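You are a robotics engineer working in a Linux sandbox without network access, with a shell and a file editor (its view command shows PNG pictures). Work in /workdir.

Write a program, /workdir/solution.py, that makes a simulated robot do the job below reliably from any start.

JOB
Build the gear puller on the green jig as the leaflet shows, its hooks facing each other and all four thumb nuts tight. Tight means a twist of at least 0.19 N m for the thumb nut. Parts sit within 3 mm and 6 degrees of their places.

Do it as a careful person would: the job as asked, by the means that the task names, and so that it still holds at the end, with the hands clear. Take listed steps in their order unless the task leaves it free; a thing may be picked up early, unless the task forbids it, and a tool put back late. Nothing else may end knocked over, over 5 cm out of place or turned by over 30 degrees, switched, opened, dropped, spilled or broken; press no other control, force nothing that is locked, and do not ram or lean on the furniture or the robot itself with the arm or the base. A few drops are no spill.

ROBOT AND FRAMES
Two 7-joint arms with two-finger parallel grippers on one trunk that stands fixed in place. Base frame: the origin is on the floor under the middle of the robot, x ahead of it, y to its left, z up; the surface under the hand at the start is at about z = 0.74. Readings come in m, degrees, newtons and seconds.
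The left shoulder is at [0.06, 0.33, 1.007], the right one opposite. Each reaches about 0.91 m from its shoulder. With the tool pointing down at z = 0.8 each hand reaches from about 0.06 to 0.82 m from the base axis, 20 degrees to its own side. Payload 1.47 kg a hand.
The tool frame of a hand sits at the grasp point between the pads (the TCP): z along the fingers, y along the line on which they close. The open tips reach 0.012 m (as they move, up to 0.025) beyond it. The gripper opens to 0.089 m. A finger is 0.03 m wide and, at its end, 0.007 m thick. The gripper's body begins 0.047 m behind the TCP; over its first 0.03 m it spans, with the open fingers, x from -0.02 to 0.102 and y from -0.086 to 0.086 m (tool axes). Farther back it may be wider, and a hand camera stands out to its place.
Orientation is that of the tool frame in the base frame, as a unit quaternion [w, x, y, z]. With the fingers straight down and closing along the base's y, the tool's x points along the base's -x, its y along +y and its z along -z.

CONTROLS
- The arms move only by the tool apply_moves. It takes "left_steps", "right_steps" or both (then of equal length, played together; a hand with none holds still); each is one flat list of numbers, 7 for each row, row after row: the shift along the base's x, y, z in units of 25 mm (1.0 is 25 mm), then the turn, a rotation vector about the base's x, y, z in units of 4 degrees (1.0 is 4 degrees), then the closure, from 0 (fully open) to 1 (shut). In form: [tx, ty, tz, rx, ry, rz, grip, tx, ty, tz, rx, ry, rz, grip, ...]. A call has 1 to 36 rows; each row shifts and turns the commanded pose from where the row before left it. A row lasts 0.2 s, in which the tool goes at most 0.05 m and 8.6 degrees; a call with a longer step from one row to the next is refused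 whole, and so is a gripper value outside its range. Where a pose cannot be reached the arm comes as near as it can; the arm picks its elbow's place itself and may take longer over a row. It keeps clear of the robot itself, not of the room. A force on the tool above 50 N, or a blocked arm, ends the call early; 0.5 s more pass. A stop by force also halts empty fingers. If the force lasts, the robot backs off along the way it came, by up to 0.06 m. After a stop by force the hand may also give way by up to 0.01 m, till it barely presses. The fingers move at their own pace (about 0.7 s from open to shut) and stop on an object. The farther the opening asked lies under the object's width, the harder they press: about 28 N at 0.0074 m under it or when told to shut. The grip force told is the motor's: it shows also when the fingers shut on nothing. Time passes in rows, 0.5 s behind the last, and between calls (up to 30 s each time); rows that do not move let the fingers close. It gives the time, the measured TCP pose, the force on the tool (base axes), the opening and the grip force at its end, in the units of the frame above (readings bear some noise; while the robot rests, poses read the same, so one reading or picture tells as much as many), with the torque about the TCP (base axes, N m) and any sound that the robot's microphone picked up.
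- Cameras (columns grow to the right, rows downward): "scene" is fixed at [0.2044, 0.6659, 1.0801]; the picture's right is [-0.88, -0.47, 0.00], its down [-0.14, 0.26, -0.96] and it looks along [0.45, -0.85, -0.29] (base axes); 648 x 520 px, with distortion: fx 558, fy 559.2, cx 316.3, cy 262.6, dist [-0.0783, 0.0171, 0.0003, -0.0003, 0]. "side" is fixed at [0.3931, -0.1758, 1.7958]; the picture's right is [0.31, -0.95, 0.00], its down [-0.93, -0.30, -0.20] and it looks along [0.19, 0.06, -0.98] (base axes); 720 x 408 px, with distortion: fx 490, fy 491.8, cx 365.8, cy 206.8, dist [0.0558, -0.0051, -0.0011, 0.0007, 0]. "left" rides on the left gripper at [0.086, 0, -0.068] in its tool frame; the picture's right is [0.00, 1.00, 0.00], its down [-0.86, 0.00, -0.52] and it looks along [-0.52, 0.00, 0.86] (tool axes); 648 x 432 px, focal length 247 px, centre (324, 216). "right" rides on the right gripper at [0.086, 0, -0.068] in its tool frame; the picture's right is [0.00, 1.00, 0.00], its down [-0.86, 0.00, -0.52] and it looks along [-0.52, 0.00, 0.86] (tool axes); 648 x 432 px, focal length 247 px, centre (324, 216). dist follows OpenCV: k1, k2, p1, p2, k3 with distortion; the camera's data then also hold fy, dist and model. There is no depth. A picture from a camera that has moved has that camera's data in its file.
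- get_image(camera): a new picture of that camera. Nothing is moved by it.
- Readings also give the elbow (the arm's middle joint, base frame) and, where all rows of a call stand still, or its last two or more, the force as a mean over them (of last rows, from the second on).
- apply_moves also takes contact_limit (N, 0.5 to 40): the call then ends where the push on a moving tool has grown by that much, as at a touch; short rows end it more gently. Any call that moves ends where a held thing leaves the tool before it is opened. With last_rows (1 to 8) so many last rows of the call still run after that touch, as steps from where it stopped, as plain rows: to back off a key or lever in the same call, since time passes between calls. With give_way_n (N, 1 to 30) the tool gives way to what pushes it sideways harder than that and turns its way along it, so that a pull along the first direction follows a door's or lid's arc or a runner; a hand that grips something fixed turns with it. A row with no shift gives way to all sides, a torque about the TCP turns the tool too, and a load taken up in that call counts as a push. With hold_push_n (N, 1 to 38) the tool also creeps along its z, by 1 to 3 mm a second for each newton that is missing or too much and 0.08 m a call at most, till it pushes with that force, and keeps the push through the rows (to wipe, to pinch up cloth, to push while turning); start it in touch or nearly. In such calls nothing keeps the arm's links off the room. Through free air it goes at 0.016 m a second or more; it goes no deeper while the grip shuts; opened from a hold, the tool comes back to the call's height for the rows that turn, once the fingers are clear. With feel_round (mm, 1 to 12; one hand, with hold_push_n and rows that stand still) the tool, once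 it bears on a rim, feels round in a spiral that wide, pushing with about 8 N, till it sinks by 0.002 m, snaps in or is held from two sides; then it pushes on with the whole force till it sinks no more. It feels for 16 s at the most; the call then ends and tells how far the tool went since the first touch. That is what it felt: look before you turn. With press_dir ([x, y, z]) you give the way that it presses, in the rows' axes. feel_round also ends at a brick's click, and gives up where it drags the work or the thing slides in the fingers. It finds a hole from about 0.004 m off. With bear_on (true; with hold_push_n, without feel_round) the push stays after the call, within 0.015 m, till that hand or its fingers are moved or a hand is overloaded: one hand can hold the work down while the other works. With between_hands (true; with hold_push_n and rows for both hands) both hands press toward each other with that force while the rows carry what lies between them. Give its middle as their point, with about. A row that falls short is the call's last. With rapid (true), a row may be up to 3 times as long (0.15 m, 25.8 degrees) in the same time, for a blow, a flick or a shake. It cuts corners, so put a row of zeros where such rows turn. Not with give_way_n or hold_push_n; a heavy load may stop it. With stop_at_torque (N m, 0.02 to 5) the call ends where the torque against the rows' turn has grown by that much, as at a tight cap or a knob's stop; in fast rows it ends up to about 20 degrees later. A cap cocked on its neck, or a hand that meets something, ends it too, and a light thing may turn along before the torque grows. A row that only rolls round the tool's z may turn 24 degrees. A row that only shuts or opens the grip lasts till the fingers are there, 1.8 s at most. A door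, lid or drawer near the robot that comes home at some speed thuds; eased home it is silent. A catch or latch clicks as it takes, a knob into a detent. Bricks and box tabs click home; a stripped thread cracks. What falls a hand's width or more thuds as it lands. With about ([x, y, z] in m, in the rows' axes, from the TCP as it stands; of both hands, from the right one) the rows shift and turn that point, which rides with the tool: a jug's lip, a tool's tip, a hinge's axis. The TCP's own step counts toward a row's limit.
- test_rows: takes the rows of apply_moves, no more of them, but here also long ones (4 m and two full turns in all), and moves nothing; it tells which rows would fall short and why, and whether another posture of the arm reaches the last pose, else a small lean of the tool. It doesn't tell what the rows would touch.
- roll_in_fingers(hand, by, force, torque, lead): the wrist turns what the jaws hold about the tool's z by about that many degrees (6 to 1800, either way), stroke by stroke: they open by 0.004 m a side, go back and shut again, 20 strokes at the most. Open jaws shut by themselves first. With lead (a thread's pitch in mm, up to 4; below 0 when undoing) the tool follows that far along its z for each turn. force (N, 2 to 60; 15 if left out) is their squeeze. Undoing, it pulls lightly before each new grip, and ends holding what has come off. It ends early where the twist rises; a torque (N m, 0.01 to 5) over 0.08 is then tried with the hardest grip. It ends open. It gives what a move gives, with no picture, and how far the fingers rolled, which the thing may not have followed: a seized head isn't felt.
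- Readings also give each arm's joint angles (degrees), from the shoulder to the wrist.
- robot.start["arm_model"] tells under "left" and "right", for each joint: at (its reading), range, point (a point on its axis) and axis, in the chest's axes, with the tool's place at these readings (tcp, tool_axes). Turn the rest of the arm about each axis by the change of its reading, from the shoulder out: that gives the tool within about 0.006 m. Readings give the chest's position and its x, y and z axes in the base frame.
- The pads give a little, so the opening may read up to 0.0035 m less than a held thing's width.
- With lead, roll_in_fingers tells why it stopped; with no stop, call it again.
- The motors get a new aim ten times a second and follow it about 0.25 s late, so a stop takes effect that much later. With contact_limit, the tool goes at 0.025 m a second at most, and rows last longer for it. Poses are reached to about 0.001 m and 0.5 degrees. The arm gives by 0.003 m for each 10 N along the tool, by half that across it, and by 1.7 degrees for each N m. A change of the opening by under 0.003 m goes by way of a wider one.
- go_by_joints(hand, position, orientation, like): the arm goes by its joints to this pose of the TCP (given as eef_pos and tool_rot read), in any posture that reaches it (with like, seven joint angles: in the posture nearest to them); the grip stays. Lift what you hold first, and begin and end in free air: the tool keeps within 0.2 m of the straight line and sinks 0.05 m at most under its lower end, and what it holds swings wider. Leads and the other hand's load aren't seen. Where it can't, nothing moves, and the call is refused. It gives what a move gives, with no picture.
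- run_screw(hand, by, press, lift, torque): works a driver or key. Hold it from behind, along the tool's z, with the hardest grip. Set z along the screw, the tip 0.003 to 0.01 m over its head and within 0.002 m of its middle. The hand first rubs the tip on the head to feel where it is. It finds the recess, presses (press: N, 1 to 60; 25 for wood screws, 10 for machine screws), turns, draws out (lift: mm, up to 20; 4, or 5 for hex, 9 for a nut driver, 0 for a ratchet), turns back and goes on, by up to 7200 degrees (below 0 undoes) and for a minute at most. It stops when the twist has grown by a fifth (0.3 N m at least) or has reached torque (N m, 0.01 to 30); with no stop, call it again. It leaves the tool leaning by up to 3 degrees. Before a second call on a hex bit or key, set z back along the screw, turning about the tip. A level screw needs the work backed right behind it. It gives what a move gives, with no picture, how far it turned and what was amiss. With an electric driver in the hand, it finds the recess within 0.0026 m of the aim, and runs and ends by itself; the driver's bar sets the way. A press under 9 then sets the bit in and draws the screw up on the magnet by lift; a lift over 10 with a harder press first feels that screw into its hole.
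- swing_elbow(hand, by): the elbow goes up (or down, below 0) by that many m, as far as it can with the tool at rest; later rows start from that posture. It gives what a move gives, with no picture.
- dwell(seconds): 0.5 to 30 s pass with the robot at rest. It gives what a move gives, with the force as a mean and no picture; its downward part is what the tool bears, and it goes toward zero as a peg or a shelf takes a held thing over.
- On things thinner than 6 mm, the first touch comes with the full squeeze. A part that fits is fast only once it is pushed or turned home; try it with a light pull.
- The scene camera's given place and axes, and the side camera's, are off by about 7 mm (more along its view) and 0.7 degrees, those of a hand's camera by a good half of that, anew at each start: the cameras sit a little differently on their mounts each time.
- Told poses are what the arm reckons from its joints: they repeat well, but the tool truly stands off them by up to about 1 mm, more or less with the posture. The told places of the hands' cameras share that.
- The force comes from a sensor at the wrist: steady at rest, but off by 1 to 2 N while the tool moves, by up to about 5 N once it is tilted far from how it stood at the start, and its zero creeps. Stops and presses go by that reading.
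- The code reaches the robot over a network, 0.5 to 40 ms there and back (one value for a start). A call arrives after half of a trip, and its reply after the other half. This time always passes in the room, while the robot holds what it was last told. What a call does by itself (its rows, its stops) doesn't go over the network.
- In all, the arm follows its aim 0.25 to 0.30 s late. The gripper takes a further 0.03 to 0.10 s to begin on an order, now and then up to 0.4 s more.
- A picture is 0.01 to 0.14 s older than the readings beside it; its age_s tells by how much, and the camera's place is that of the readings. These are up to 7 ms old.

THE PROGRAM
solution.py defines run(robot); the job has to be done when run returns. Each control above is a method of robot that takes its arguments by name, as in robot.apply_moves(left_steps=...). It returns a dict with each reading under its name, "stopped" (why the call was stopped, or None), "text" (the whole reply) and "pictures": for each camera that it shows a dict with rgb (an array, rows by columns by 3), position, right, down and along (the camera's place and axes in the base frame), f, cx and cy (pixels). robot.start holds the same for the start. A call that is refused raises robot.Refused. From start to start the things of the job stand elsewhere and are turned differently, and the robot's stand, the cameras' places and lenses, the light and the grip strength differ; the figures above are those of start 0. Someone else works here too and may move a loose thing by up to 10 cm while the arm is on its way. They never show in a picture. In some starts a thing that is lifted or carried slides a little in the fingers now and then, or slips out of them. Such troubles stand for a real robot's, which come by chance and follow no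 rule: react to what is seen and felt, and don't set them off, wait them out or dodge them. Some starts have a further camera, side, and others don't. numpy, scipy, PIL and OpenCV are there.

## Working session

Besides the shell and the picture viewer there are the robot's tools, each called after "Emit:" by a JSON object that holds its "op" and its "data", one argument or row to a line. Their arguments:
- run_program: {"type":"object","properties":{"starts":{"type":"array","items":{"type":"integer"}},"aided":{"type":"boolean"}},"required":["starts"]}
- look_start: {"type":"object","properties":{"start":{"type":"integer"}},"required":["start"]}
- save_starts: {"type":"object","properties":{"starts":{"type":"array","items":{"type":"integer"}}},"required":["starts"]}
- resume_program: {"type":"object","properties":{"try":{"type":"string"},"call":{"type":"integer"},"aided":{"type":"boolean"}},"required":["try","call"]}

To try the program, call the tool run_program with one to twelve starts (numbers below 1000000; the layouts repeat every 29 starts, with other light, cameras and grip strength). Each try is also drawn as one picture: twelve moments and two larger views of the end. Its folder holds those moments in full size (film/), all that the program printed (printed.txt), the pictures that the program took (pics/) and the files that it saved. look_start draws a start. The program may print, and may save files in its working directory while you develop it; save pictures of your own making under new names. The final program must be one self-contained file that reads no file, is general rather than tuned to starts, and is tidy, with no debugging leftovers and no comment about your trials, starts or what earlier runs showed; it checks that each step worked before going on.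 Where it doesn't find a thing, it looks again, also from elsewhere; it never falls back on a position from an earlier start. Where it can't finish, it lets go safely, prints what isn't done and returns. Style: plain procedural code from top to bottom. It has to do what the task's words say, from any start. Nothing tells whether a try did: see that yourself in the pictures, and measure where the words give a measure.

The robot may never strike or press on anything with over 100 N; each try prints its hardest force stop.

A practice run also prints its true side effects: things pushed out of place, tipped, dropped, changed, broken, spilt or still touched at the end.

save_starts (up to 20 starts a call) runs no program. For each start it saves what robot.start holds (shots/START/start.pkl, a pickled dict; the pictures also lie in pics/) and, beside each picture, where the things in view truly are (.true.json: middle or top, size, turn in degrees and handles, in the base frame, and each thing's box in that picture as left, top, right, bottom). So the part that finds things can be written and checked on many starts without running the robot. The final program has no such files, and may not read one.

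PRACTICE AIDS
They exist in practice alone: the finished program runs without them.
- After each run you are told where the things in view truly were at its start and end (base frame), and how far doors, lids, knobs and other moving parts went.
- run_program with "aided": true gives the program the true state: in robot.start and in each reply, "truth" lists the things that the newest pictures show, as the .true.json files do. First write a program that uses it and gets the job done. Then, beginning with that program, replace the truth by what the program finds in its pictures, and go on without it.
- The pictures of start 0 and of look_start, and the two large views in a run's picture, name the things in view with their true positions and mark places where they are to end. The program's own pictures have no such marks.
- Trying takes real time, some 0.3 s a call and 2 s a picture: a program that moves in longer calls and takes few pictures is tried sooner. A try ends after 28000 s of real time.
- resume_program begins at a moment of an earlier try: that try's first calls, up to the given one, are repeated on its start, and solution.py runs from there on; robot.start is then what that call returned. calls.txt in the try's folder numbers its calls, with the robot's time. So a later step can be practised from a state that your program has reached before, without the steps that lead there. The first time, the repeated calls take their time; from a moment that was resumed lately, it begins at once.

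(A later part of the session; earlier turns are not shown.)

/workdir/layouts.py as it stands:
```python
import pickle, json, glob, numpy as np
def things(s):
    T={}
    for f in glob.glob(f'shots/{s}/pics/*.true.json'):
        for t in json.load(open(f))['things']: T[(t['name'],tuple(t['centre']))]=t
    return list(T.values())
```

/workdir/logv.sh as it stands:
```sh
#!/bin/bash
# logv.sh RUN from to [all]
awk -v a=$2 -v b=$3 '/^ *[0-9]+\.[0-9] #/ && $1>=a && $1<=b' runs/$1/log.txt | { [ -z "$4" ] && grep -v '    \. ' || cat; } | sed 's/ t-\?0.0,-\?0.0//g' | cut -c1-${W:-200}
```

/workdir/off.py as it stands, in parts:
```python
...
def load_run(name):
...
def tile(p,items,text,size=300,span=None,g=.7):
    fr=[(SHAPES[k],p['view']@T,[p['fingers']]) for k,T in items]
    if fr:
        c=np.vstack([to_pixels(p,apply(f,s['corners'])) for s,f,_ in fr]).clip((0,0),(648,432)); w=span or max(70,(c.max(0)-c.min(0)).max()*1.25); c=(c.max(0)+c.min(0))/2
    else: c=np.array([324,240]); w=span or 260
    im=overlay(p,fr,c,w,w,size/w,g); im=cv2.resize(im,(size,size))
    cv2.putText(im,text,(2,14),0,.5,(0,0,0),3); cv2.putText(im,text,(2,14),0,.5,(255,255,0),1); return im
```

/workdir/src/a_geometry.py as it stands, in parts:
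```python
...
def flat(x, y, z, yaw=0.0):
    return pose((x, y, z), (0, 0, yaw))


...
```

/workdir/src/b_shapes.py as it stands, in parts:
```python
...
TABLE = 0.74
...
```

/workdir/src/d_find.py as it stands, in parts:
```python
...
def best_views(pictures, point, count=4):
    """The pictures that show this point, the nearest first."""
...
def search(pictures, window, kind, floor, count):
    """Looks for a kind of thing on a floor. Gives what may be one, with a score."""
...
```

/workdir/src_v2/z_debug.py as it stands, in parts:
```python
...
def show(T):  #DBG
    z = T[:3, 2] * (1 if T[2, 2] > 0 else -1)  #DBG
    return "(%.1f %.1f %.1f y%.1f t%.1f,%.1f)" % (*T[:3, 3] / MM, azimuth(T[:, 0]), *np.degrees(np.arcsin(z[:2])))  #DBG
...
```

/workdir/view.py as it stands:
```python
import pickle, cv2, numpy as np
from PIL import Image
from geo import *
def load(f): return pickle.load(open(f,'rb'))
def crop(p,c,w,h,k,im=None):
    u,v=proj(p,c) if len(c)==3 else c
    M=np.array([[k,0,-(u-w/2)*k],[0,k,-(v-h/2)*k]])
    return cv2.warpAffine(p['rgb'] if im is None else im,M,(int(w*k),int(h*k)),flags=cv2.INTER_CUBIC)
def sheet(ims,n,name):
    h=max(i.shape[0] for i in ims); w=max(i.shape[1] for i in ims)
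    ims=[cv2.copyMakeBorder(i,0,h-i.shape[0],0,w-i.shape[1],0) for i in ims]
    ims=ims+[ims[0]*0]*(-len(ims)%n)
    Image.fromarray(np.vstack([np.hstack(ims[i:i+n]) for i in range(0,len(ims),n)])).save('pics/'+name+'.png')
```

Emit:
{"op": "run_program", "data": {
  "starts": [2,3,4,6,7,13,15,17,23,25,26,28],
  "aided": true
}}

```text
start 2: the program ran to its end; ended at 1283 s after 712 calls; force stops 0; side effects: none; picture: runs/014_start2/film.png
truly, at the start (base frame, m): puller bolt middle [0.513, 0.1, 0.76], turned -137.0 degrees; puller bolt middle [0.872, 0.189, 0.76], turned 107.0 degrees; puller bolt middle [0.42, 0.069, 0.76], turned -172.0 degrees; puller bolt middle [0.482, 0.063, 0.76], turned -160.0 degrees; link strap middle [0.497, 0.241, 0.757], turned -97.0 degrees; link strap middle [0.548, 0.233, 0.757], turned -101.0 degrees; link strap middle [0.599, 0.225, 0.757], turned -96.0 degrees; link strap middle [0.651, 0.216, 0.757], turned -99.0 degrees; red puller yoke middle [0.714, 0.022, 0.748], turned -140.0 degrees; puller leg middle [0.658, -0.227, 0.748], turned 96.0 degrees; puller leg middle [0.557, -0.292, 0.748], turned -11.0 degrees; thumb nut middle [0.461, -0.351, 0.748], turned -88.0 degrees; thumb nut middle [0.383, -0.056, 0.748], turned -82.0 degrees; thumb nut middle [0.798, -0.355, 0.748], turned -151.0 degrees; thumb nut middle [0.564, -0.193, 0.748], turned 24.0 degrees; strap rest middle [0.574, 0.229, 0.747], turned -9.0 degrees
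truly, at the end (base frame, m): puller bolt middle [0.64, -0.033, 0.767], turned -158.0 degrees; puller bolt middle [0.59, -0.121, 0.767], turned 79.0 degrees; puller bolt middle [0.59, -0.009, 0.767], turned -160.0 degrees; puller bolt middle [0.64, -0.097, 0.767], turned -98.0 degrees; link strap middle [0.615, -0.109, 0.754], turned 26.0 degrees; link strap middle [0.615, -0.108, 0.774], turned -154.0 degrees; link strap middle [0.615, -0.021, 0.754], turned -26.0 degrees; link strap middle [0.615, -0.021, 0.774], turned -26.0 degrees; red puller yoke middle [0.639, -0.065, 0.764], turned -90.0 degrees; puller leg middle [0.547, -0.013, 0.764], turned 90.0 degrees; puller leg middle [0.546, -0.117, 0.764], turned -89.0 degrees; thumb nut middle [0.64, -0.097, 0.784], turned -103.0 degrees; thumb nut middle [0.59, -0.009, 0.784], turned -129.0 degrees; thumb nut middle [0.59, -0.121, 0.784], turned 177.0 degrees; thumb nut middle [0.64, -0.033, 0.784], turned 5.0 degrees; brass ferrule middle [0.54, 0.4, 0.747], turned -90.0 degrees

start 3: the program ran to its end; ended at 1069 s after 592 calls; force stops 0; side effects: none; picture: runs/014_start3/film.png
truly, at the start (base frame, m): puller bolt middle [0.588, -0.173, 0.76], turned 165.0 degrees; puller bolt middle [0.698, -0.175, 0.76], turned 171.0 degrees; puller bolt middle [0.711, 0.256, 0.76], turned -51.0 degrees; puller bolt middle [0.887, 0.228, 0.76], turned 94.0 degrees; link strap middle [0.484, 0.243, 0.757], turned -102.0 degrees; link strap middle [0.535, 0.23, 0.757], turned -106.0 degrees; link strap middle [0.585, 0.218, 0.757], turned -101.0 degrees; link strap middle [0.636, 0.206, 0.757], turned -104.0 degrees; red puller yoke middle [0.764, 0.01, 0.748], turned -13.0 degrees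; puller leg middle [0.707, -0.232, 0.748], turned 75.0 degrees; puller leg middle [0.665, -0.331, 0.748], turned -103.0 degrees; thumb nut middle [0.629, 0.047, 0.748], turned -72.0 degrees; thumb nut middle [0.754, -0.313, 0.748], turned 79.0 degrees; thumb nut middle [0.58, 0.058, 0.748], turned 96.0 degrees; thumb nut middle [0.74, -0.133, 0.748], turned -174.0 degrees; plumb bob middle [0.542, -0.657, 0.749], turned -86.0 degrees
truly, at the end (base frame, m): puller bolt middle [0.69, -0.097, 0.767], turned 142.0 degrees; puller bolt middle [0.64, -0.009, 0.767], turned -159.0 degrees; puller bolt middle [0.69, -0.033, 0.767], turned -98.0 degrees; puller bolt middle [0.64, -0.121, 0.767], turned 79.0 degrees; link strap middle [0.666, -0.108, 0.754], turned -155.0 degrees; link strap middle [0.665, -0.021, 0.754], turned 154.0 degrees; link strap middle [0.666, -0.108, 0.774], turned -155.0 degrees; link strap middle [0.665, -0.021, 0.774], turned 153.0 degrees; red puller yoke middle [0.689, -0.065, 0.764], turned -90.0 degrees; puller leg middle [0.596, -0.013, 0.764], turned 90.0 degrees; puller leg middle [0.597, -0.117, 0.764], turned -88.0 degrees; thumb nut middle [0.64, -0.121, 0.784], turned -161.0 degrees; thumb nut middle [0.69, -0.097, 0.784], turned 66.0 degrees; thumb nut middle [0.64, -0.009, 0.784], turned 65.0 degrees; thumb nut middle [0.69, -0.033, 0.784], turned 177.0 degrees; plumb bob middle [0.542, -0.657, 0.749], turned -86.0 degrees

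start 4: the program ran to its end; ended at 977 s after 548 calls; force stops 0; side effects: none; picture: runs/014_start4/film.png
truly, at the start (base frame, m): puller bolt middle [0.456, 0.095, 0.76], turned -113.0 degrees; puller bolt middle [0.504, -0.164, 0.76], turned 147.0 degrees; puller bolt middle [0.722, -0.056, 0.76], turned -14.0 degrees; puller bolt middle [0.625, -0.176, 0.76], turned 178.0 degrees; link strap middle [0.529, 0.198, 0.757], turned -66.0 degrees; link strap middle [0.578, 0.217, 0.757], turned -70.0 degrees; link strap middle [0.626, 0.236, 0.757], turned -65.0 degrees; link strap middle [0.674, 0.255, 0.757], turned -68.0 degrees; red puller yoke middle [0.677, 0.062, 0.748], turned -115.0 degrees; puller leg middle [0.705, -0.255, 0.748], turned 79.0 degrees; puller leg middle [0.575, -0.263, 0.748], turned -75.0 degrees; thumb nut middle [0.467, 0.026, 0.748], turned 32.0 degrees; thumb nut middle [0.836, -0.34, 0.748], turned 75.0 degrees; thumb nut middle [0.797, -0.136, 0.748], turned 51.0 degrees; thumb nut middle [0.666, -0.371, 0.748], turned 8.0 degrees; strap rest middle [0.602, 0.227, 0.747], turned 22.0 degrees
truly, at the end (base frame, m): puller bolt middle [0.64, -0.033, 0.767], turned -98.0 degrees; puller bolt middle [0.64, -0.097, 0.767], turned 142.0 degrees; puller bolt middle [0.59, -0.121, 0.767], turned -39.0 degrees; puller bolt middle [0.59, -0.009, 0.767], turned -159.0 degrees; link strap middle [0.615, -0.021, 0.754], turned -25.0 degrees; link strap middle [0.615, -0.108, 0.774], turned -154.0 degrees; link strap middle [0.616, -0.109, 0.754], turned 26.0 degrees; link strap middle [0.615, -0.021, 0.774], turned -26.0 degrees; red puller yoke middle [0.639, -0.065, 0.764], turned -89.0 degrees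; puller leg middle [0.548, -0.013, 0.764], turned 90.0 degrees; puller leg middle [0.547, -0.117, 0.764], turned -89.0 degrees; thumb nut middle [0.64, -0.033, 0.784], turned 4.0 degrees; thumb nut middle [0.59, -0.009, 0.784], turned 61.0 degrees; thumb nut middle [0.59, -0.121, 0.784], turned 16.0 degrees; thumb nut middle [0.64, -0.097, 0.784], turned -6.0 degrees; brass ferrule middle [0.54, 0.4, 0.747], turned -90.0 degrees

start 6: the program ran to its end; ended at 1147 s after 639 calls; force stops 0; side effects: none; picture: runs/014_start6/film.png
truly, at the start (base frame, m): puller bolt middle [0.739, 0.246, 0.76], turned -28.0 degrees; puller bolt middle [0.477, 0.066, 0.76], turned 92.0 degrees; puller bolt middle [0.428, -0.103, 0.76], turned 123.0 degrees; puller bolt middle [0.517, -0.256, 0.76], turned -21.0 degrees; link strap middle [0.634, 0.173, 0.757], turned -89.0 degrees; link strap middle [0.686, 0.172, 0.757], turned -93.0 degrees; link strap middle [0.738, 0.171, 0.757], turned -88.0 degrees; link strap middle [0.79, 0.171, 0.757], turned -91.0 degrees; red puller yoke middle [0.634, 0.028, 0.748], turned 36.0 degrees; puller leg middle [0.736, -0.248, 0.748], turned 93.0 degrees; puller leg middle [0.81, -0.342, 0.748], turned 162.0 degrees; thumb nut middle [0.763, -0.055, 0.748], turned -124.0 degrees; thumb nut middle [0.662, -0.363, 0.748], turned 49.0 degrees; thumb nut middle [0.793, -0.124, 0.748], turned 177.0 degrees; thumb nut middle [0.668, -0.456, 0.748], turned -145.0 degrees; longest screwdriver shank middle [0.73, 0.565, 0.814], turned -70.0 degrees
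truly, at the end (base frame, m): puller bolt middle [0.64, -0.171, 0.767], turned -101.0 degrees; puller bolt middle [0.64, -0.059, 0.767], turned 20.0 degrees; puller bolt middle [0.69, -0.083, 0.767], turned 82.0 degrees; puller bolt middle [0.69, -0.147, 0.767], turned -38.0 degrees; link strap middle [0.665, -0.071, 0.754], turned -26.0 degrees; link strap middle [0.665, -0.071, 0.774], turned -26.0 degrees; link strap middle [0.665, -0.159, 0.754], turned -154.0 degrees; link strap middle [0.665, -0.158, 0.774], turned -155.0 degrees; red puller yoke middle [0.689, -0.116, 0.764], turned -90.0 degrees; puller leg middle [0.598, -0.064, 0.764], turned 91.0 degrees; puller leg middle [0.597, -0.167, 0.764], turned -89.0 degrees; thumb nut middle [0.64, -0.059, 0.784], turned -141.0 degrees; thumb nut middle [0.69, -0.083, 0.784], turned 38.0 degrees; thumb nut middle [0.64, -0.171, 0.784], turned 144.0 degrees; thumb nut middle [0.69, -0.147, 0.784], turned -148.0 degrees; brass ferrule middle [0.59, 0.35, 0.747], turned -90.0 degrees

start 7: the program ran to its end; ended at 1123 s after 617 calls; force stops 0; side effects: none; picture: runs/014_start7/film.png
truly, at the start (base frame, m): puller bolt middle [0.748, -0.104, 0.76], turned -152.0 degrees; puller bolt middle [0.783, 0.325, 0.76], turned 134.0 degrees; puller bolt middle [0.558, 0.421, 0.76], turned -35.0 degrees; puller bolt middle [0.679, -0.086, 0.76], turned -139.0 degrees; link strap middle [0.574, 0.339, 0.757], turned -95.0 degrees; link strap middle [0.625, 0.333, 0.757], turned -99.0 degrees; link strap middle [0.677, 0.326, 0.757], turned -94.0 degrees; link strap middle [0.728, 0.319, 0.757], turned -97.0 degrees; red puller yoke middle [0.662, 0.204, 0.748], turned -107.0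 degrees; puller leg middle [0.713, -0.158, 0.748], turned 80.0 degrees; puller leg middle [0.682, -0.262, 0.748], turned -43.0 degrees; thumb nut middle [0.626, -0.093, 0.748], turned -41.0 degrees; thumb nut middle [0.454, -0.142, 0.748], turned 171.0 degrees; thumb nut middle [0.808, 0.032, 0.748], turned -44.0 degrees; thumb nut middle [0.8, -0.046, 0.748], turned 70.0 degrees; strap rest middle [0.651, 0.329, 0.747], turned -7.0 degrees
truly, at the end (base frame, m): puller bolt middle [0.64, 0.091, 0.767], turned -158.0 degrees; puller bolt middle [0.69, 0.003, 0.767], turned 89.0 degrees; puller bolt middle [0.69, 0.067, 0.767], turned -98.0 degrees; puller bolt middle [0.64, -0.021, 0.767], turned -161.0 degrees; link strap middle [0.666, 0.079, 0.774], turned 154.0 degrees; link strap middle [0.665, 0.079, 0.754], turned 154.0 degrees; link strap middle [0.665, -0.008, 0.774], turned -155.0 degrees; link strap middle [0.665, -0.008, 0.754], turned -155.0 degrees; red puller yoke middle [0.689, 0.035, 0.764], turned -89.0 degrees; puller leg middle [0.597, 0.086, 0.764], turned 90.0 degrees; puller leg middle [0.597, -0.017, 0.764], turned -89.0 degrees; thumb nut middle [0.69, 0.067, 0.784], turned -66.0 degrees; thumb nut middle [0.69, 0.003, 0.784], turned -134.0 degrees; thumb nut middle [0.64, -0.021, 0.784], turned -64.0 degrees; thumb nut middle [0.64, 0.091, 0.784], turned 63.0 degrees; plumb bob middle [0.542, -0.557, 0.749], turned -86.0 degrees
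Not done: the full twist wasn't felt on 1 of the nuts.

start 13: the program ran to its end; ended at 1084 s after 622 calls; force stops 0; side effects: none; picture: runs/014_start13/film.png
truly, at the start (base frame, m): puller bolt middle [0.48, 0.237, 0.76], turned 112.0 degrees; puller bolt middle [0.489, 0.191, 0.76], turned -42.0 degrees; puller bolt middle [0.391, -0.186, 0.76], turned -44.0 degrees; puller bolt middle [0.76, -0.142, 0.76], turned -77.0 degrees; link strap middle [0.606, 0.118, 0.757], turned -87.0 degrees; link strap middle [0.658, 0.119, 0.757], turned -91.0 degrees; link strap middle [0.71, 0.119, 0.757], turned -86.0 degrees; link strap middle [0.762, 0.12, 0.757], turned -89.0 degrees; red puller yoke middle [0.621, -0.02, 0.748], turned -106.0 degrees; puller leg middle [0.73, -0.335, 0.748], turned 106.0 degrees; puller leg middle [0.715, -0.233, 0.748], turned -25.0 degrees; thumb nut middle [0.576, -0.384, 0.748], turned 111.0 degrees; thumb nut middle [0.634, -0.34, 0.748], turned 39.0 degrees; thumb nut middle [0.439, -0.256, 0.748], turned 161.0 degrees; thumb nut middle [0.688, -0.454, 0.748], turned 53.0 degrees; strap rest middle [0.684, 0.119, 0.747], turned 1.0 degrees
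truly, at the end (base frame, m): puller bolt middle [0.64, -0.133, 0.767], turned 82.0 degrees; puller bolt middle [0.64, -0.197, 0.767], turned 141.0 degrees; puller bolt middle [0.59, -0.109, 0.767], turned -39.0 degrees; puller bolt middle [0.59, -0.221, 0.767], turned -160.0 degrees; link strap middle [0.615, -0.121, 0.754], turned 154.0 degrees; link strap middle [0.615, -0.208, 0.754], turned -155.0 degrees; link strap middle [0.615, -0.208, 0.774], turned 25.0 degrees; link strap middle [0.615, -0.12, 0.774], turned 154.0 degrees; red puller yoke middle [0.639, -0.164, 0.764], turned -90.0 degrees; puller leg middle [0.548, -0.114, 0.764], turned 91.0 degrees; puller leg middle [0.548, -0.217, 0.764], turned -89.0 degrees; thumb nut middle [0.59, -0.221, 0.784], turned 94.0 degrees; thumb nut middle [0.64, -0.133, 0.784], turned 25.0 degrees; thumb nut middle [0.64, -0.197, 0.784], turned 131.0 degrees; thumb nut middle [0.59, -0.109, 0.784], turned 69.0 degrees; longest screwdriver shank middle [0.68, 0.515, 0.814], turned -70.0 degrees

start 15: the program ran to its end; ended at 918 s after 509 calls; force stops 0; side effects: none; picture: runs/014_start15/film.png
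truly, at the start (base frame, m): puller bolt middle [0.493, 0.147, 0.76], turned -84.0 degrees; puller bolt middle [0.48, 0.199, 0.76], turned -79.0 degrees; puller bolt middle [0.703, -0.038, 0.76], turned 9.0 degrees; puller bolt middle [0.742, -0.065, 0.76], turned -127.0 degrees; link strap middle [0.596, 0.349, 0.757], turned -91.0 degrees; link strap middle [0.648, 0.346, 0.757], turned -95.0 degrees; link strap middle [0.7, 0.344, 0.757], turned -90.0 degrees; link strap middle [0.752, 0.341, 0.757], turned -93.0 degrees; red puller yoke middle [0.728, 0.19, 0.748], turned 166.0 degrees; puller leg middle [0.638, -0.151, 0.748], turned 110.0 degrees; puller leg middle [0.752, 0.074, 0.748], turned 77.0 degrees; thumb nut middle [0.567, -0.078, 0.748], turned 109.0 degrees; thumb nut middle [0.823, -0.219, 0.748], turned 147.0 degrees; thumb nut middle [0.438, -0.128, 0.748], turned -161.0 degrees; thumb nut middle [0.448, 0.023, 0.748], turned 179.0 degrees; brass ferrule middle [0.568, 0.445, 0.747], turned -90.0 degrees
truly, at the end (base frame, m): puller bolt middle [0.64, 0.067, 0.767], turned -98.0 degrees; puller bolt middle [0.64, 0.003, 0.767], turned -99.0 degrees; puller bolt middle [0.59, 0.091, 0.767], turned 21.0 degrees; puller bolt middle [0.59, -0.021, 0.767], turned -161.0 degrees; link strap middle [0.615, 0.079, 0.774], turned 155.0 degrees; link strap middle [0.615, 0.079, 0.754], turned 154.0 degrees; link strap middle [0.615, -0.009, 0.774], turned -154.0 degrees; link strap middle [0.615, -0.009, 0.754], turned -155.0 degrees; red puller yoke middle [0.639, 0.035, 0.764], turned -90.0 degrees; puller leg middle [0.547, 0.086, 0.764], turned 90.0 degrees; puller leg middle [0.546, -0.017, 0.764], turned -89.0 degrees; thumb nut middle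 [0.64, 0.003, 0.784], turned 124.0 degrees; thumb nut middle [0.59, -0.021, 0.784], turned 143.0 degrees; thumb nut middle [0.59, 0.091, 0.784], turned -173.0 degrees; thumb nut middle [0.64, 0.067, 0.784], turned 164.0 degrees; plumb bob middle [0.492, -0.557, 0.749], turned -86.0 degrees

start 17: the program ran to its end; ended at 1060 s after 552 calls; force stops 0; side effects: none; picture: runs/014_start17/film.png
truly, at the start (base frame, m): puller bolt middle [0.797, 0.345, 0.76], turned -16.0 degrees; puller bolt middle [0.718, -0.098, 0.76], turned -142.0 degrees; puller bolt middle [0.748, 0.042, 0.76], turned 4.0 degrees; puller bolt middle [0.562, 0.292, 0.76], turned -17.0 degrees; link strap middle [0.621, 0.267, 0.757], turned -86.0 degrees; link strap middle [0.673, 0.268, 0.757], turned -90.0 degrees; link strap middle [0.725, 0.27, 0.757], turned -85.0 degrees; link strap middle [0.777, 0.271, 0.757], turned -88.0 degrees; red puller yoke middle [0.735, 0.152, 0.748], turned -73.0 degrees; puller leg middle [0.798, -0.132, 0.748], turned 91.0 degrees; puller leg middle [0.755, -0.225, 0.748], turned -159.0 degrees; thumb nut middle [0.675, -0.203, 0.748], turned 178.0 degrees; thumb nut middle [0.467, -0.078, 0.748], turned -133.0 degrees; thumb nut middle [0.698, -0.368, 0.748], turned 159.0 degrees; thumb nut middle [0.55, -0.256, 0.748], turned 63.0 degrees; brass ferrule middle [0.618, 0.395, 0.747], turned -90.0 degrees
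truly, at the end (base frame, m): puller bolt middle [0.69, -0.047, 0.767], turned -38.0 degrees; puller bolt middle [0.64, 0.041, 0.767], turned -159.0 degrees; puller bolt middle [0.64, -0.071, 0.767], turned -41.0 degrees; puller bolt middle [0.69, 0.017, 0.767], turned -38.0 degrees; link strap middle [0.665, 0.028, 0.754], turned -25.0 degrees; link strap middle [0.665, 0.029, 0.774], turned -25.0 degrees; link strap middle [0.665, -0.059, 0.754], turned 25.0 degrees; link strap middle [0.665, -0.059, 0.774], turned 25.0 degrees; red puller yoke middle [0.689, -0.015, 0.764], turned -89.0 degrees; puller leg middle [0.596, 0.036, 0.764], turned 91.0 degrees; puller leg middle [0.597, -0.067, 0.764], turned -89.0 degrees; thumb nut middle [0.69, -0.047, 0.784], turned 164.0 degrees; thumb nut middle [0.69, 0.017, 0.784], turned -148.0 degrees; thumb nut middle [0.64, 0.041, 0.784], turned 156.0 degrees; thumb nut middle [0.64, -0.071, 0.784], turned 42.0 degrees; plumb bob middle [0.542, -0.607, 0.749], turned -86.0 degrees

start 23: the program ran to its end; ended at 236 s after 137 calls; force stops 0; side effects: none; picture: runs/014_start23/film.png
truly, at the start (base frame, m): puller bolt middle [0.879, 0.291, 0.76], turned -82.0 degrees; puller bolt middle [0.428, 0.052, 0.76], turned 150.0 degrees; puller bolt middle [0.707, 0.031, 0.76], turned -67.0 degrees; puller bolt middle [0.605, 0.183, 0.76], turned -48.0 degrees; link strap middle [0.432, 0.268, 0.757], turned -92.0 degrees; link strap middle [0.484, 0.265, 0.757], turned -96.0 degrees; link strap middle [0.536, 0.262, 0.757], turned -91.0 degrees; link strap middle [0.588, 0.258, 0.757], turned -94.0 degrees; red puller yoke middle [0.691, 0.229, 0.748], turned 8.0 degrees; puller leg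 middle [0.656, -0.06, 0.748], turned 76.0 degrees; puller leg middle [0.687, -0.158, 0.748], turned 8.0 degrees; thumb nut middle [0.567, -0.152, 0.748], turned 137.0 degrees; thumb nut middle [0.46, 0.004, 0.748], turned -146.0 degrees; thumb nut middle [0.507, -0.06, 0.748], turned 16.0 degrees; thumb nut middle [0.553, -0.065, 0.748], turned -105.0 degrees; strap rest middle [0.51, 0.263, 0.747], turned -4.0 degrees
truly, at the end (base frame, m): puller bolt middle [0.879, 0.291, 0.76], turned -82.0 degrees; puller bolt middle [0.64, 0.117, 0.767], turned 146.0 degrees; puller bolt middle [0.59, 0.141, 0.767], turned -31.0 degrees; puller bolt middle [0.64, 0.053, 0.767], turned -36.0 degrees; link strap middle [0.432, 0.268, 0.757], turned -92.0 degrees; link strap middle [0.484, 0.265, 0.757], turned -96.0 degrees; link strap middle [0.536, 0.262, 0.757], turned -91.0 degrees; link strap middle [0.588, 0.258, 0.757], turned -94.0 degrees; red puller yoke middle [0.691, 0.229, 0.748], turned 8.0 degrees; puller leg middle [0.656, -0.06, 0.748], turned 76.0 degrees; puller leg middle [0.687, -0.158, 0.748], turned 8.0 degrees; thumb nut middle [0.567, -0.152, 0.748], turned 137.0 degrees; thumb nut middle [0.46, 0.004, 0.748], turned -146.0 degrees; thumb nut middle [0.507, -0.06, 0.748], turned 16.0 degrees; thumb nut middle [0.553, -0.065, 0.748], turned -105.0 degrees; plumb bob middle [0.492, -0.507, 0.749], turned -86.0 degrees
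Not done: these parts aren't in place: bolt, strap, strap, yoke, left leg, right leg, strap, strap, nut, nut, nut, nut

start 25: the program ran to its end; ended at 1709 s after 908 calls; force stops 0; side effects: none; picture: runs/014_start25/film.png
truly, at the start (base frame, m): puller bolt middle [0.729, 0.27, 0.76], turned -57.0 degrees; puller bolt middle [0.516, 0.033, 0.76], turned 106.0 degrees; puller bolt middle [0.77, -0.021, 0.76], turned -147.0 degrees; puller bolt middle [0.679, 0.28, 0.76], turned -142.0 degrees; link strap middle [0.638, 0.197, 0.757], turned -84.0 degrees; link strap middle [0.69, 0.2, 0.757], turned -88.0 degrees; link strap middle [0.742, 0.204, 0.757], turned -83.0 degrees; link strap middle [0.794, 0.208, 0.757], turned -86.0 degrees; red puller yoke middle [0.794, 0.075, 0.748], turned -80.0 degrees; puller leg middle [0.754, -0.252, 0.748], turned 113.0 degrees; puller leg middle [0.63, -0.426, 0.748], turned -37.0 degrees; thumb nut middle [0.783, -0.067, 0.748], turned 121.0 degrees; thumb nut middle [0.609, -0.202, 0.748], turned 35.0 degrees; thumb nut middle [0.526, -0.218, 0.748], turned -146.0 degrees; thumb nut middle [0.558, -0.299, 0.748], turned -119.0 degrees
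truly, at the end (base frame, m): puller bolt middle [0.618, -0.158, 0.768], turned -117.0 degrees; puller bolt middle [0.598, -0.218, 0.761], turned 62.0 degrees; puller bolt middle [0.579, -0.119, 0.767], turned 179.0 degrees; puller bolt middle [0.675, -0.127, 0.756], turned -76.0 degrees; link strap middle [0.599, -0.137, 0.755], turned -45.0 degrees; link strap middle [0.598, -0.139, 0.775], turned 134.0 degrees; link strap middle [0.571, -0.219, 0.746], turned -175.0 degrees; link strap middle [0.57, -0.221, 0.766], turned -174.0 degrees; red puller yoke middle [0.607, -0.188, 0.762], turned -109.0 degrees; puller leg middle [0.537, -0.109, 0.761], turned 71.0 degrees; puller leg middle [0.508, -0.198, 0.752], turned -117.0 degrees; thumb nut middle [0.702, -0.103, 0.764], turned -2.0 degrees; thumb nut middle [0.596, -0.219, 0.778], turned -18.0 degrees; thumb nut middle [0.617, -0.159, 0.785], turned 174.0 degrees; thumb nut middle [0.577, -0.12, 0.784], turned -145.0 degrees; plumb bob middle [0.592, -0.657, 0.749], turned -86.0 degrees
Not done: these parts aren't in place: nut

start 26: the program ran to its end; ended at 1007 s after 563 calls; force stops 0; side effects: none; picture: runs/014_start26/film.png
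truly, at the start (base frame, m): puller bolt middle [0.704, 0.161, 0.76], turned -85.0 degrees; puller bolt middle [0.467, -0.064, 0.76], turned -174.0 degrees; puller bolt middle [0.772, 0.026, 0.76], turned -126.0 degrees; puller bolt middle [0.556, -0.263, 0.76], turned 140.0 degrees; link strap middle [0.502, 0.22, 0.757], turned -110.0 degrees; link strap middle [0.55, 0.2, 0.757], turned -114.0 degrees; link strap middle [0.599, 0.181, 0.757], turned -109.0 degrees; link strap middle [0.647, 0.162, 0.757], turned -112.0 degrees; red puller yoke middle [0.654, 0.013, 0.748], turned -152.0 degrees; puller leg middle [0.684, -0.332, 0.748], turned 99.0 degrees; puller leg middle [0.412, -0.233, 0.748], turned -157.0 degrees; thumb nut middle [0.472, -0.124, 0.748], turned -97.0 degrees; thumb nut middle [0.755, -0.041, 0.748], turned -43.0 degrees; thumb nut middle [0.394, -0.104, 0.748], turned -71.0 degrees; thumb nut middle [0.563, -0.372, 0.748], turned -35.0 degrees; strap rest middle [0.575, 0.191, 0.747], turned -22.0 degrees
truly, at the end (base frame, m): puller bolt middle [0.64, -0.083, 0.767], turned -98.0 degrees; puller bolt middle [0.59, -0.059, 0.767], turned 141.0 degrees; puller bolt middle [0.59, -0.171, 0.767], turned -160.0 degrees; puller bolt middle [0.64, -0.147, 0.767], turned 141.0 degrees; link strap middle [0.615, -0.159, 0.754], turned -155.0 degrees; link strap middle [0.615, -0.071, 0.754], turned 154.0 degrees; link strap middle [0.615, -0.158, 0.774], turned -154.0 degrees; link strap middle [0.615, -0.071, 0.774], turned 155.0 degrees; red puller yoke middle [0.639, -0.114, 0.764], turned -89.0 degrees; puller leg middle [0.546, -0.064, 0.764], turned 90.0 degrees; puller leg middle [0.546, -0.167, 0.764], turned -89.0 degrees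; thumb nut middle [0.59, -0.059, 0.784], turned -112.0 degrees; thumb nut middle [0.59, -0.171, 0.784], turned -135.0 degrees; thumb nut middle [0.64, -0.083, 0.784], turned -100.0 degrees; thumb nut middle [0.64, -0.147, 0.784], turned -50.0 degrees; brass ferrule middle [0.54, 0.35, 0.747], turned -90.0 degrees

start 28: the program ran to its end; ended at 409 s after 229 calls; force stops 0; side effects: none; picture: runs/014_start28/film.png
truly, at the start (base frame, m): puller bolt middle [0.705, -0.104, 0.76], turned -93.0 degrees; puller bolt middle [0.812, 0.178, 0.76], turned -179.0 degrees; puller bolt middle [0.746, 0.114, 0.76], turned 85.0 degrees; puller bolt middle [0.514, 0.333, 0.76], turned 2.0 degrees; link strap middle [0.458, 0.245, 0.757], turned -89.0 degrees; link strap middle [0.51, 0.243, 0.757], turned -93.0 degrees; link strap middle [0.562, 0.242, 0.757], turned -88.0 degrees; link strap middle [0.614, 0.241, 0.757], turned -91.0 degrees; red puller yoke middle [0.615, 0.084, 0.748], turned -44.0 degrees; puller leg middle [0.736, -0.238, 0.748], turned 105.0 degrees; puller leg middle [0.591, -0.257, 0.748], turned 124.0 degrees; thumb nut middle [0.458, -0.034, 0.748], turned 119.0 degrees; thumb nut middle [0.437, -0.296, 0.748], turned -60.0 degrees; thumb nut middle [0.77, -0.057, 0.747], turned 71.0 degrees; thumb nut middle [0.488, -0.265, 0.748], turned -62.0 degrees; strap rest middle [0.536, 0.243, 0.747], turned -1.0 degrees
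truly, at the end (base frame, m): puller bolt middle [0.59, -0.009, 0.767], turned -83.0 degrees; puller bolt middle [0.59, -0.121, 0.767], turned 97.0 degrees; puller bolt middle [0.64, -0.097, 0.767], turned 90.0 degrees; puller bolt middle [0.64, -0.033, 0.767], turned -30.0 degrees; link strap middle [0.614, -0.021, 0.754], turned -26.0 degrees; link strap middle [0.614, -0.021, 0.774], turned -26.0 degrees; link strap middle [0.615, -0.109, 0.754], turned 26.0 degrees; link strap middle [0.608, 0.19, 0.742], turned -36.0 degrees; red puller yoke middle [0.639, -0.065, 0.764], turned -89.0 degrees; puller leg middle [0.547, -0.013, 0.764], turned 89.0 degrees; puller leg middle [0.547, -0.117, 0.764], turned -89.0 degrees; thumb nut middle [0.458, -0.034, 0.748], turned 119.0 degrees; thumb nut middle [0.437, -0.296, 0.748], turned -60.0 degrees; thumb nut middle [0.77, -0.057, 0.747], turned 71.0 degrees; thumb nut middle [0.488, -0.265, 0.748], turned -62.0 degrees; brass ferrule middle [0.54, 0.4, 0.747], turned -90.0 degrees
Not done: these parts aren't in place: strap, nut, nut, nut, nut
```

```bash
cd /workdir; for s in 2 3 4 6 7 13 15 17 26; do echo "== $s"; grep -E "LOST|LOOK|SLID|STUCK|MISSED|FELT|REFUSED|TAKEN|left the tool" runs/014_start$s/log.txt | cut -c1-120; done
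```

```text
== 2
  85.2 #12    . l rows 12  (638.6 -32.9 847.5 y-28.5 t0.0,0.0) F [-0.40 -0.50 0.70] M [0.06 -0.07 -0.02] op 0.0 22.9 sto
  85.2 #12 LOST bolt
  87.1 #12 LOOK NEAR bolt [0.64 -0.03]
 150.7 #17    . l rows 25  (580.2 101.3 837.3 y-51.8 t5.0,52.9) F [-1.3 0.70 -3.1] M [-0.31 -0.06 0.12] op 0.0 21.6 stop
 150.7 #17 LOST bolt
 152.6 #17 LOOK NEAR bolt [0.58 0.10]
 259.2 #24 FELT ['clock: 259.2', "left joints allow a turn about the tool's z of: [190.0, -190.0]", 'the left tool went 
 317.1 #30 FELT ['clock: 317.1', "left joints allow a turn about the tool's z of: [200.0, -200.0]", 'the left tool went 
 499.9 #50 LOST strap
 501.8 #50 LOOK NEAR strap [0.65 0.22]
 537.8 #54    . l rows 14  (628.7 62.1 825.9 y-54.0 t0.4,0.2) F [-1.4 -1.1 -0.90] M [0.08 -0.14 0.00] op 0.0 22.1 stoppe
 537.8 #54 LOST strap
 539.7 #54 LOOK NEAR strap [0.63 0.06]
== 3
 176.0 #22 FELT ['clock: 176.0', "left joints allow a turn about the tool's z of: [240.0, -190.0]", 'the left tool went 
 247.8 #30 LOOK NEAR yoke [0.76 0.01]
 314.3 #38 SLID left leg 0.357 0.543 6.27 (42.7 -0.2 22.4 y-0.5 t5.4,1.1) was (41.1 0.0 26.9 y-0.0 t-0.0,-0.0) op 15.6
 338.6 #39 FELT ['clock: 338.6', "right joints allow a turn about the tool's z of: [160.0, -230.0]", 'the right tool wen
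== 4
 108.4 #13 FELT ['clock: 108.4', "left joints allow a turn about the tool's z of: [200.0, -180.0]", 'the left tool went 
 190.7 #22 FELT ['clock: 190.7', "right joints allow a turn about the tool's z of: [210.0, -210.0]", 'the right tool wen
 244.2 #27    . l rows 17  (615.0 -61.8 825.8 y11.5 t0.3,0.0) F [-0.70 -1.3 0.30] M [0.10 -0.08 -0.02] op 0.0 20.1 stopp
 244.2 #27 LOST strap
 246.1 #27 LOOK NEAR strap [0.61 -0.06]
 432.2 #45 LOST strap
 434.1 #45 LOOK NEAR strap [0.58 0.22]
 469.7 #49    . l rows 14  (650.8 143.1 826.3 y-52.3 t0.1,0.1) F [0.00 -2.1 0.10] M [0.16 0.02 -0.02] op 0.0 23.1 stoppe
 469.7 #49 LOST strap
 471.6 #49 LOOK NEAR strap [0.65 0.14]
== 6
 179.8 #22 FELT ['clock: 179.8', "left joints allow a turn about the tool's z of: [180.0, -210.0]", 'the left tool went 
 201.2 #24    . l rows 13  (656.3 -3.6 826.2 y-43.7 t-1.0,1.1) F [-0.10 -0.80 0.60] M [0.02 0.10 0.04] op 0.0 22.2 stopp
 201.2 #24 LOST strap
 203.1 #24 LOOK NEAR strap [0.66 -0.00]
 272.0 #31 LOST strap
 273.9 #31 LOOK NEAR strap [0.44 -0.07]
 465.4 #51 LOST strap
 466.5 #51    . l rows 18 {'contact_limit': 4} (640.5 46.4 788.8 y-30.0 t-20.5,11.7) F [-0.10 0.90 -0.60] M [-0.15 -0.05
 468.4 #51 LOOK NEAR strap [0.64 0.05]
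== 7
 107.6 #13 FELT ['clock: 107.6', "left joints allow a turn about the tool's z of: [190.0, -190.0]", 'the left tool went 
 173.3 #19 FELT ['clock: 173.3', "right joints allow a turn about the tool's z of: [180.0, -200.0]", 'the right tool wen
 571.0 #48    . r rows 14  (609.9 -44.6 827.7 y30.3 t-0.2,-0.1) F [-1.0 0.60 -0.20] M [-0.11 -0.14 0.00] op 0.0 22.5 sto
 571.0 #48 LOST nut
 573.2 #48 LOOK NEAR nut [0.61 -0.04]
 614.5 #53 FELT ['clock: 614.5', "right joints allow a turn about the tool's z of: [180.0, -180.0]", 'the right tool wen
== 13
 106.8 #15    . l rows 19  (555.9 4.6 843.8 y-35.3 t-13.4,8.5) F [-0.60 -1.3 0.00] M [0.12 -0.05 0.04] op 0.0 18.7 stopp
 106.8 #15 LOST bolt
 108.7 #15 LOOK NEAR bolt [0.56 0.00]
 167.0 #20 STUCK out of reach roached as far as the arm can: row 16 (row 16: joint 1 at its end (1 is at the shoulder); 
 239.1 #25 FELT ['clock: 239.1', "right joints allow a turn about the tool's z of: [210.0, -200.0]", 'the right tool wen
 346.6 #34    . r rows 13  (519.7 -189.9 825.4 y52.5 t0.2,0.1) F [0.10 -0.60 0.20] M [0.05 0.03 0.00] op 0.0 21 stopped 
 346.6 #34 LOST strap
 348.4 #34 LOOK NEAR strap [0.52 -0.19]
 379.1 #38    . r rows 12  (595.3 -204.3 826.1 y31.2 t-0.3,0.3) F [1.3 0.00 -0.40] M [0.01 0.15 -0.01] op 0.0 21.5 stopp
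 379.1 #38 LOST strap
 381.0 #38 LOOK NEAR strap [0.60 -0.20]
 472.2 #46    . r rows 5  (620.9 -19.5 808.5 y-16.2 t0.0,0.1) F [0.00 0.40 -0.40] M [-0.07 0.01 0.00] op 0.0 21.3 stoppe
 472.2 #46 LOST yoke
 474.9 #46 LOOK NEAR yoke [0.62 -0.02]
 780.1 #71 SLID nut 0.129 0.84 5.22 (0.1 -0.1 31.1 y15.1 t0.4,-0.3) was (-0.3 0.0 28.1 y15.0 t-0.0,-0.0) op 23.7
 992.6 #78 SLID nut 0.0933 0.777 5.94 (3.5 0.0 28.0 y0.0 t1.3,0.4) was (-0.1 0.0 27.7 y-0.0 t-0.0,-0.0) op 24.1
== 15
 317.9 #37 LOST right leg
 319.9 #37 LOOK NEAR right leg [0.74 0.08]
 435.2 #51 SLID nut 0.123 0.755 10.9 (0.1 0.1 35.8 y-45.0 t1.0,0.4) was (0.0 0.0 28.1 y-45.0 t-0.0,-0.0) op 24
== 17
 110.2 #13 FELT ['clock: 110.2', "left joints allow a turn about the tool's z of: [200.0, -170.0]", 'the left tool went 
 197.7 #22 FELT ['clock: 197.7', "right joints allow a turn about the tool's z of: [200.0, -220.0]", 'the right tool wen
== 26
 132.9 #18    . r rows 10  (590.0 -59.9 816.5 y29.7 t0.2,0.2) F [-0.30 -0.20 -1.2] M [0.04 -0.03 0.01] op 0.0 22.3 stopp
 132.9 #18 LOST bolt
 135.1 #18 LOOK NEAR bolt [0.59 -0.06]
 376.7 #44    . l rows 17  (618.5 -41.3 825.2 y-14.4 t0.4,0.1) F [-0.10 -0.20 -0.30] M [-0.03 0.01 -0.04] op 0.0 20.3 st
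 376.7 #44 LOST strap
 378.6 #44 LOOK NEAR strap [0.62 -0.04]
```

```bash
cd /workdir && W=170 ./logv.sh 014_start23 0 999 | grep -v found; W=200 ./logv.sh 014_start23 0 999 | grep "found bolt"
```

```text
  33.9 #5 mount right 0.943 [4.4 -0.57 3.1]
  64.5 #11 mount left 0.93 [1.6 1.1 6.9]
  64.5 #11 jig 0.761 (574.8 85.7 752.0 y0.0) leaflet (803.3 37.7 740.0 y1.0)
  64.5 #11 LOOK ALL OVER bolt
 130.0 #23 PICK bolt left True 0.181 (427.7 52.4 785.8 y-30.6) 0.02 0.021
 143.0 #24 check bolt 0.725 [0.73, 0.72, 0.72, 0.13] (428.3 52.3 740.0 y33.4) was bolt (427.7 52.4 740.0 y29.4)
 148.9 #24 SEAT bolt 0.153 (639.2 117.8 791.5 y-33.9)
 152.1 #25 held bolt 0.585 0.651 4.96 (-3.5 0.1 44.0 y-64.3 t-6.2,0.0) was (0.1 0.0 44.8 y-63.9) op 7.6
 152.1 #25 jig [0.70] (575.1 85.4 752.0 y0.0)
 155.7 #25 down [0.74 0.00 0.20]
 158.0 #26 seated bolt 0.647 (0.4 0.4 0.0 y0.4)
 158.0 #26 PICK bolt left True 0.313 (605.0 183.5 785.8 y-32.7) 0.02 0.021
 161.7 #27 check bolt 0.675 [0.67, 0.68, 0.65, 0.16] (605.1 183.7 740.0 y20.5) was bolt (605.0 183.5 740.0 y12.3)
 167.6 #27 SEAT bolt 0.0253 (639.6 53.4 791.4 y-23.2)
 170.2 #28 held bolt 0.522 0.552 4.69 (-3.5 0.3 43.7 y-53.4 t-7.0,0.6) was (-0.0 0.0 44.7 y-53.3) op 7.6
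 170.2 #28 jig [0.64 0.15] (574.9 85.6 752.0 y-0.0)
 173.1 #28 down [0.64 0.25 3.6]
 190.3 #28 FELT ['clock: 190.3', "left joints allow a turn about the tool's z of: [200.0, -190.0]", 'the left tool went since the first touch: [0.0003, -0.0003, -0.0021]'
 192.3 #28 down [0.74 -0.25 -0.60]
 194.6 #29 seated bolt 0.718 (0.5 -0.2 0.0 y0.5)
 194.6 #29 PICK bolt left True 1.66 (706.8 31.6 785.8 y-48.7) 0.02 0.021
 198.7 #30 check bolt 0.668 [0.67, 0.64, 0.65, 0.12] (706.7 31.6 740.0 y0.0) was bolt (706.8 31.6 740.0 y-3.7)
 204.6 #30 SEAT bolt 0.00918 (589.6 141.7 792.0 y-18.7)
 207.4 #31 held bolt 0.548 0.623 4.45 (-3.0 -0.2 45.1 y-48.9 t-5.7,-0.4) was (0.4 0.0 45.3 y-48.7) op 7.6
 207.4 #31 jig [0.50 0.31 0.35] (575.3 84.9 752.0 y-0.2)
 210.2 #31 down [-0.40 0.20 4.4]
 227.4 #31 FELT ['clock: 227.4', "left joints allow a turn about the tool's z of: [210.0, -210.0]", 'the left tool went since the first touch: [-0.001, 0.0005, -0.0049]']
 229.3 #31 down [-1.7 1.1 -0.40]
 231.6 #32 seated bolt 0.737 (-0.6 1.3 0.0 y1.8)
  64.5 #11 found bolt 0.718 (427.7 52.4 740.0 y29.4)
  64.5 #11 found bolt 0.702 (706.8 31.6 740.0 y-3.7)
  64.5 #11 found bolt 0.666 (605.0 183.5 740.0 y12.3)
```

```bash
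cd /workdir && W=170 ./logv.sh 014_start23 0 999 | grep -E "found|not " ; cat > /tmp/t.py <<'E'
exec(open('off.py').read())
get,views=load_run('014_start23')
for ids in (range(12),range(12,24)):
    P=[get(i) for i in ids]
    win=(0.75,0.955,0.2,0.45)
    for k in ('bolt','lying bolt'):
        print(k,[(round(t['score'],2),show(t['pose'])) for t in search(P,win,k,TABLE,5)])
V=best_views(P,(.879,.291,.75))
sheet([tile(p,[('bolt',flat(.879,.291,TABLE))],'',320,150) for p in V],4,'m')
E
python3 /tmp/t.py
```

```text
  64.5 #11 found yoke 0.757 (690.6 230.4 740.0 y98.1)
  64.5 #11 found left leg 0.712 (699.3 -65.3 740.0 y-13.7)
  64.5 #11 found right leg 0.666 (686.1 -113.3 740.0 y97.6)
  64.5 #11 found nut 0.779 (506.6 -59.8 740.0 y0.1)
  64.5 #11 found nut 0.765 (460.2 4.1 740.0 y0.9)
  64.5 #11 found nut 0.763 (552.5 -64.9 740.0 y0.3)
  64.5 #11 found nut 0.727 (567.0 -150.9 740.0 y0.3)
  64.5 #11 found strap 0.666 (587.6 258.6 755.0 y86.5)
  64.5 #11 found strap 0.655 (535.7 261.7 755.0 y89.4)
  64.5 #11 found strap 0.648 (431.8 268.2 755.0 y88.3)
  64.5 #11 found strap 0.638 (483.9 264.9 755.0 y84.3)
  64.5 #11 found bolt 0.718 (427.7 52.4 740.0 y29.4)
  64.5 #11 found bolt 0.702 (706.8 31.6 740.0 y-3.7)
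  64.5 #11 found bolt 0.666 (605.0 183.5 740.0 y12.3)
 130.0 #23 found lying bolt 0.496 (463.0 288.3 740.0 y176.5)
bolt [(np.float64(0.35), '(878.8 292.0 740.0 y38.1 t0.0,0.0)'), (np.float64(0.21), '(898.3 212.8 740.0 y52.4 t0.0,0.0)')]
lying bolt []
bolt [(np.float64(0.37), '(878.7 291.9 740.0 y37.1 t0.0,0.0)'), (np.float64(0.2), '(898.7 212.4 740.0 y-0.9 t0.0,0.0)')]
lying bolt [(np.float64(0.22), '(760.9 443.3 740.0 y6.6 t0.0,0.0)')]
```

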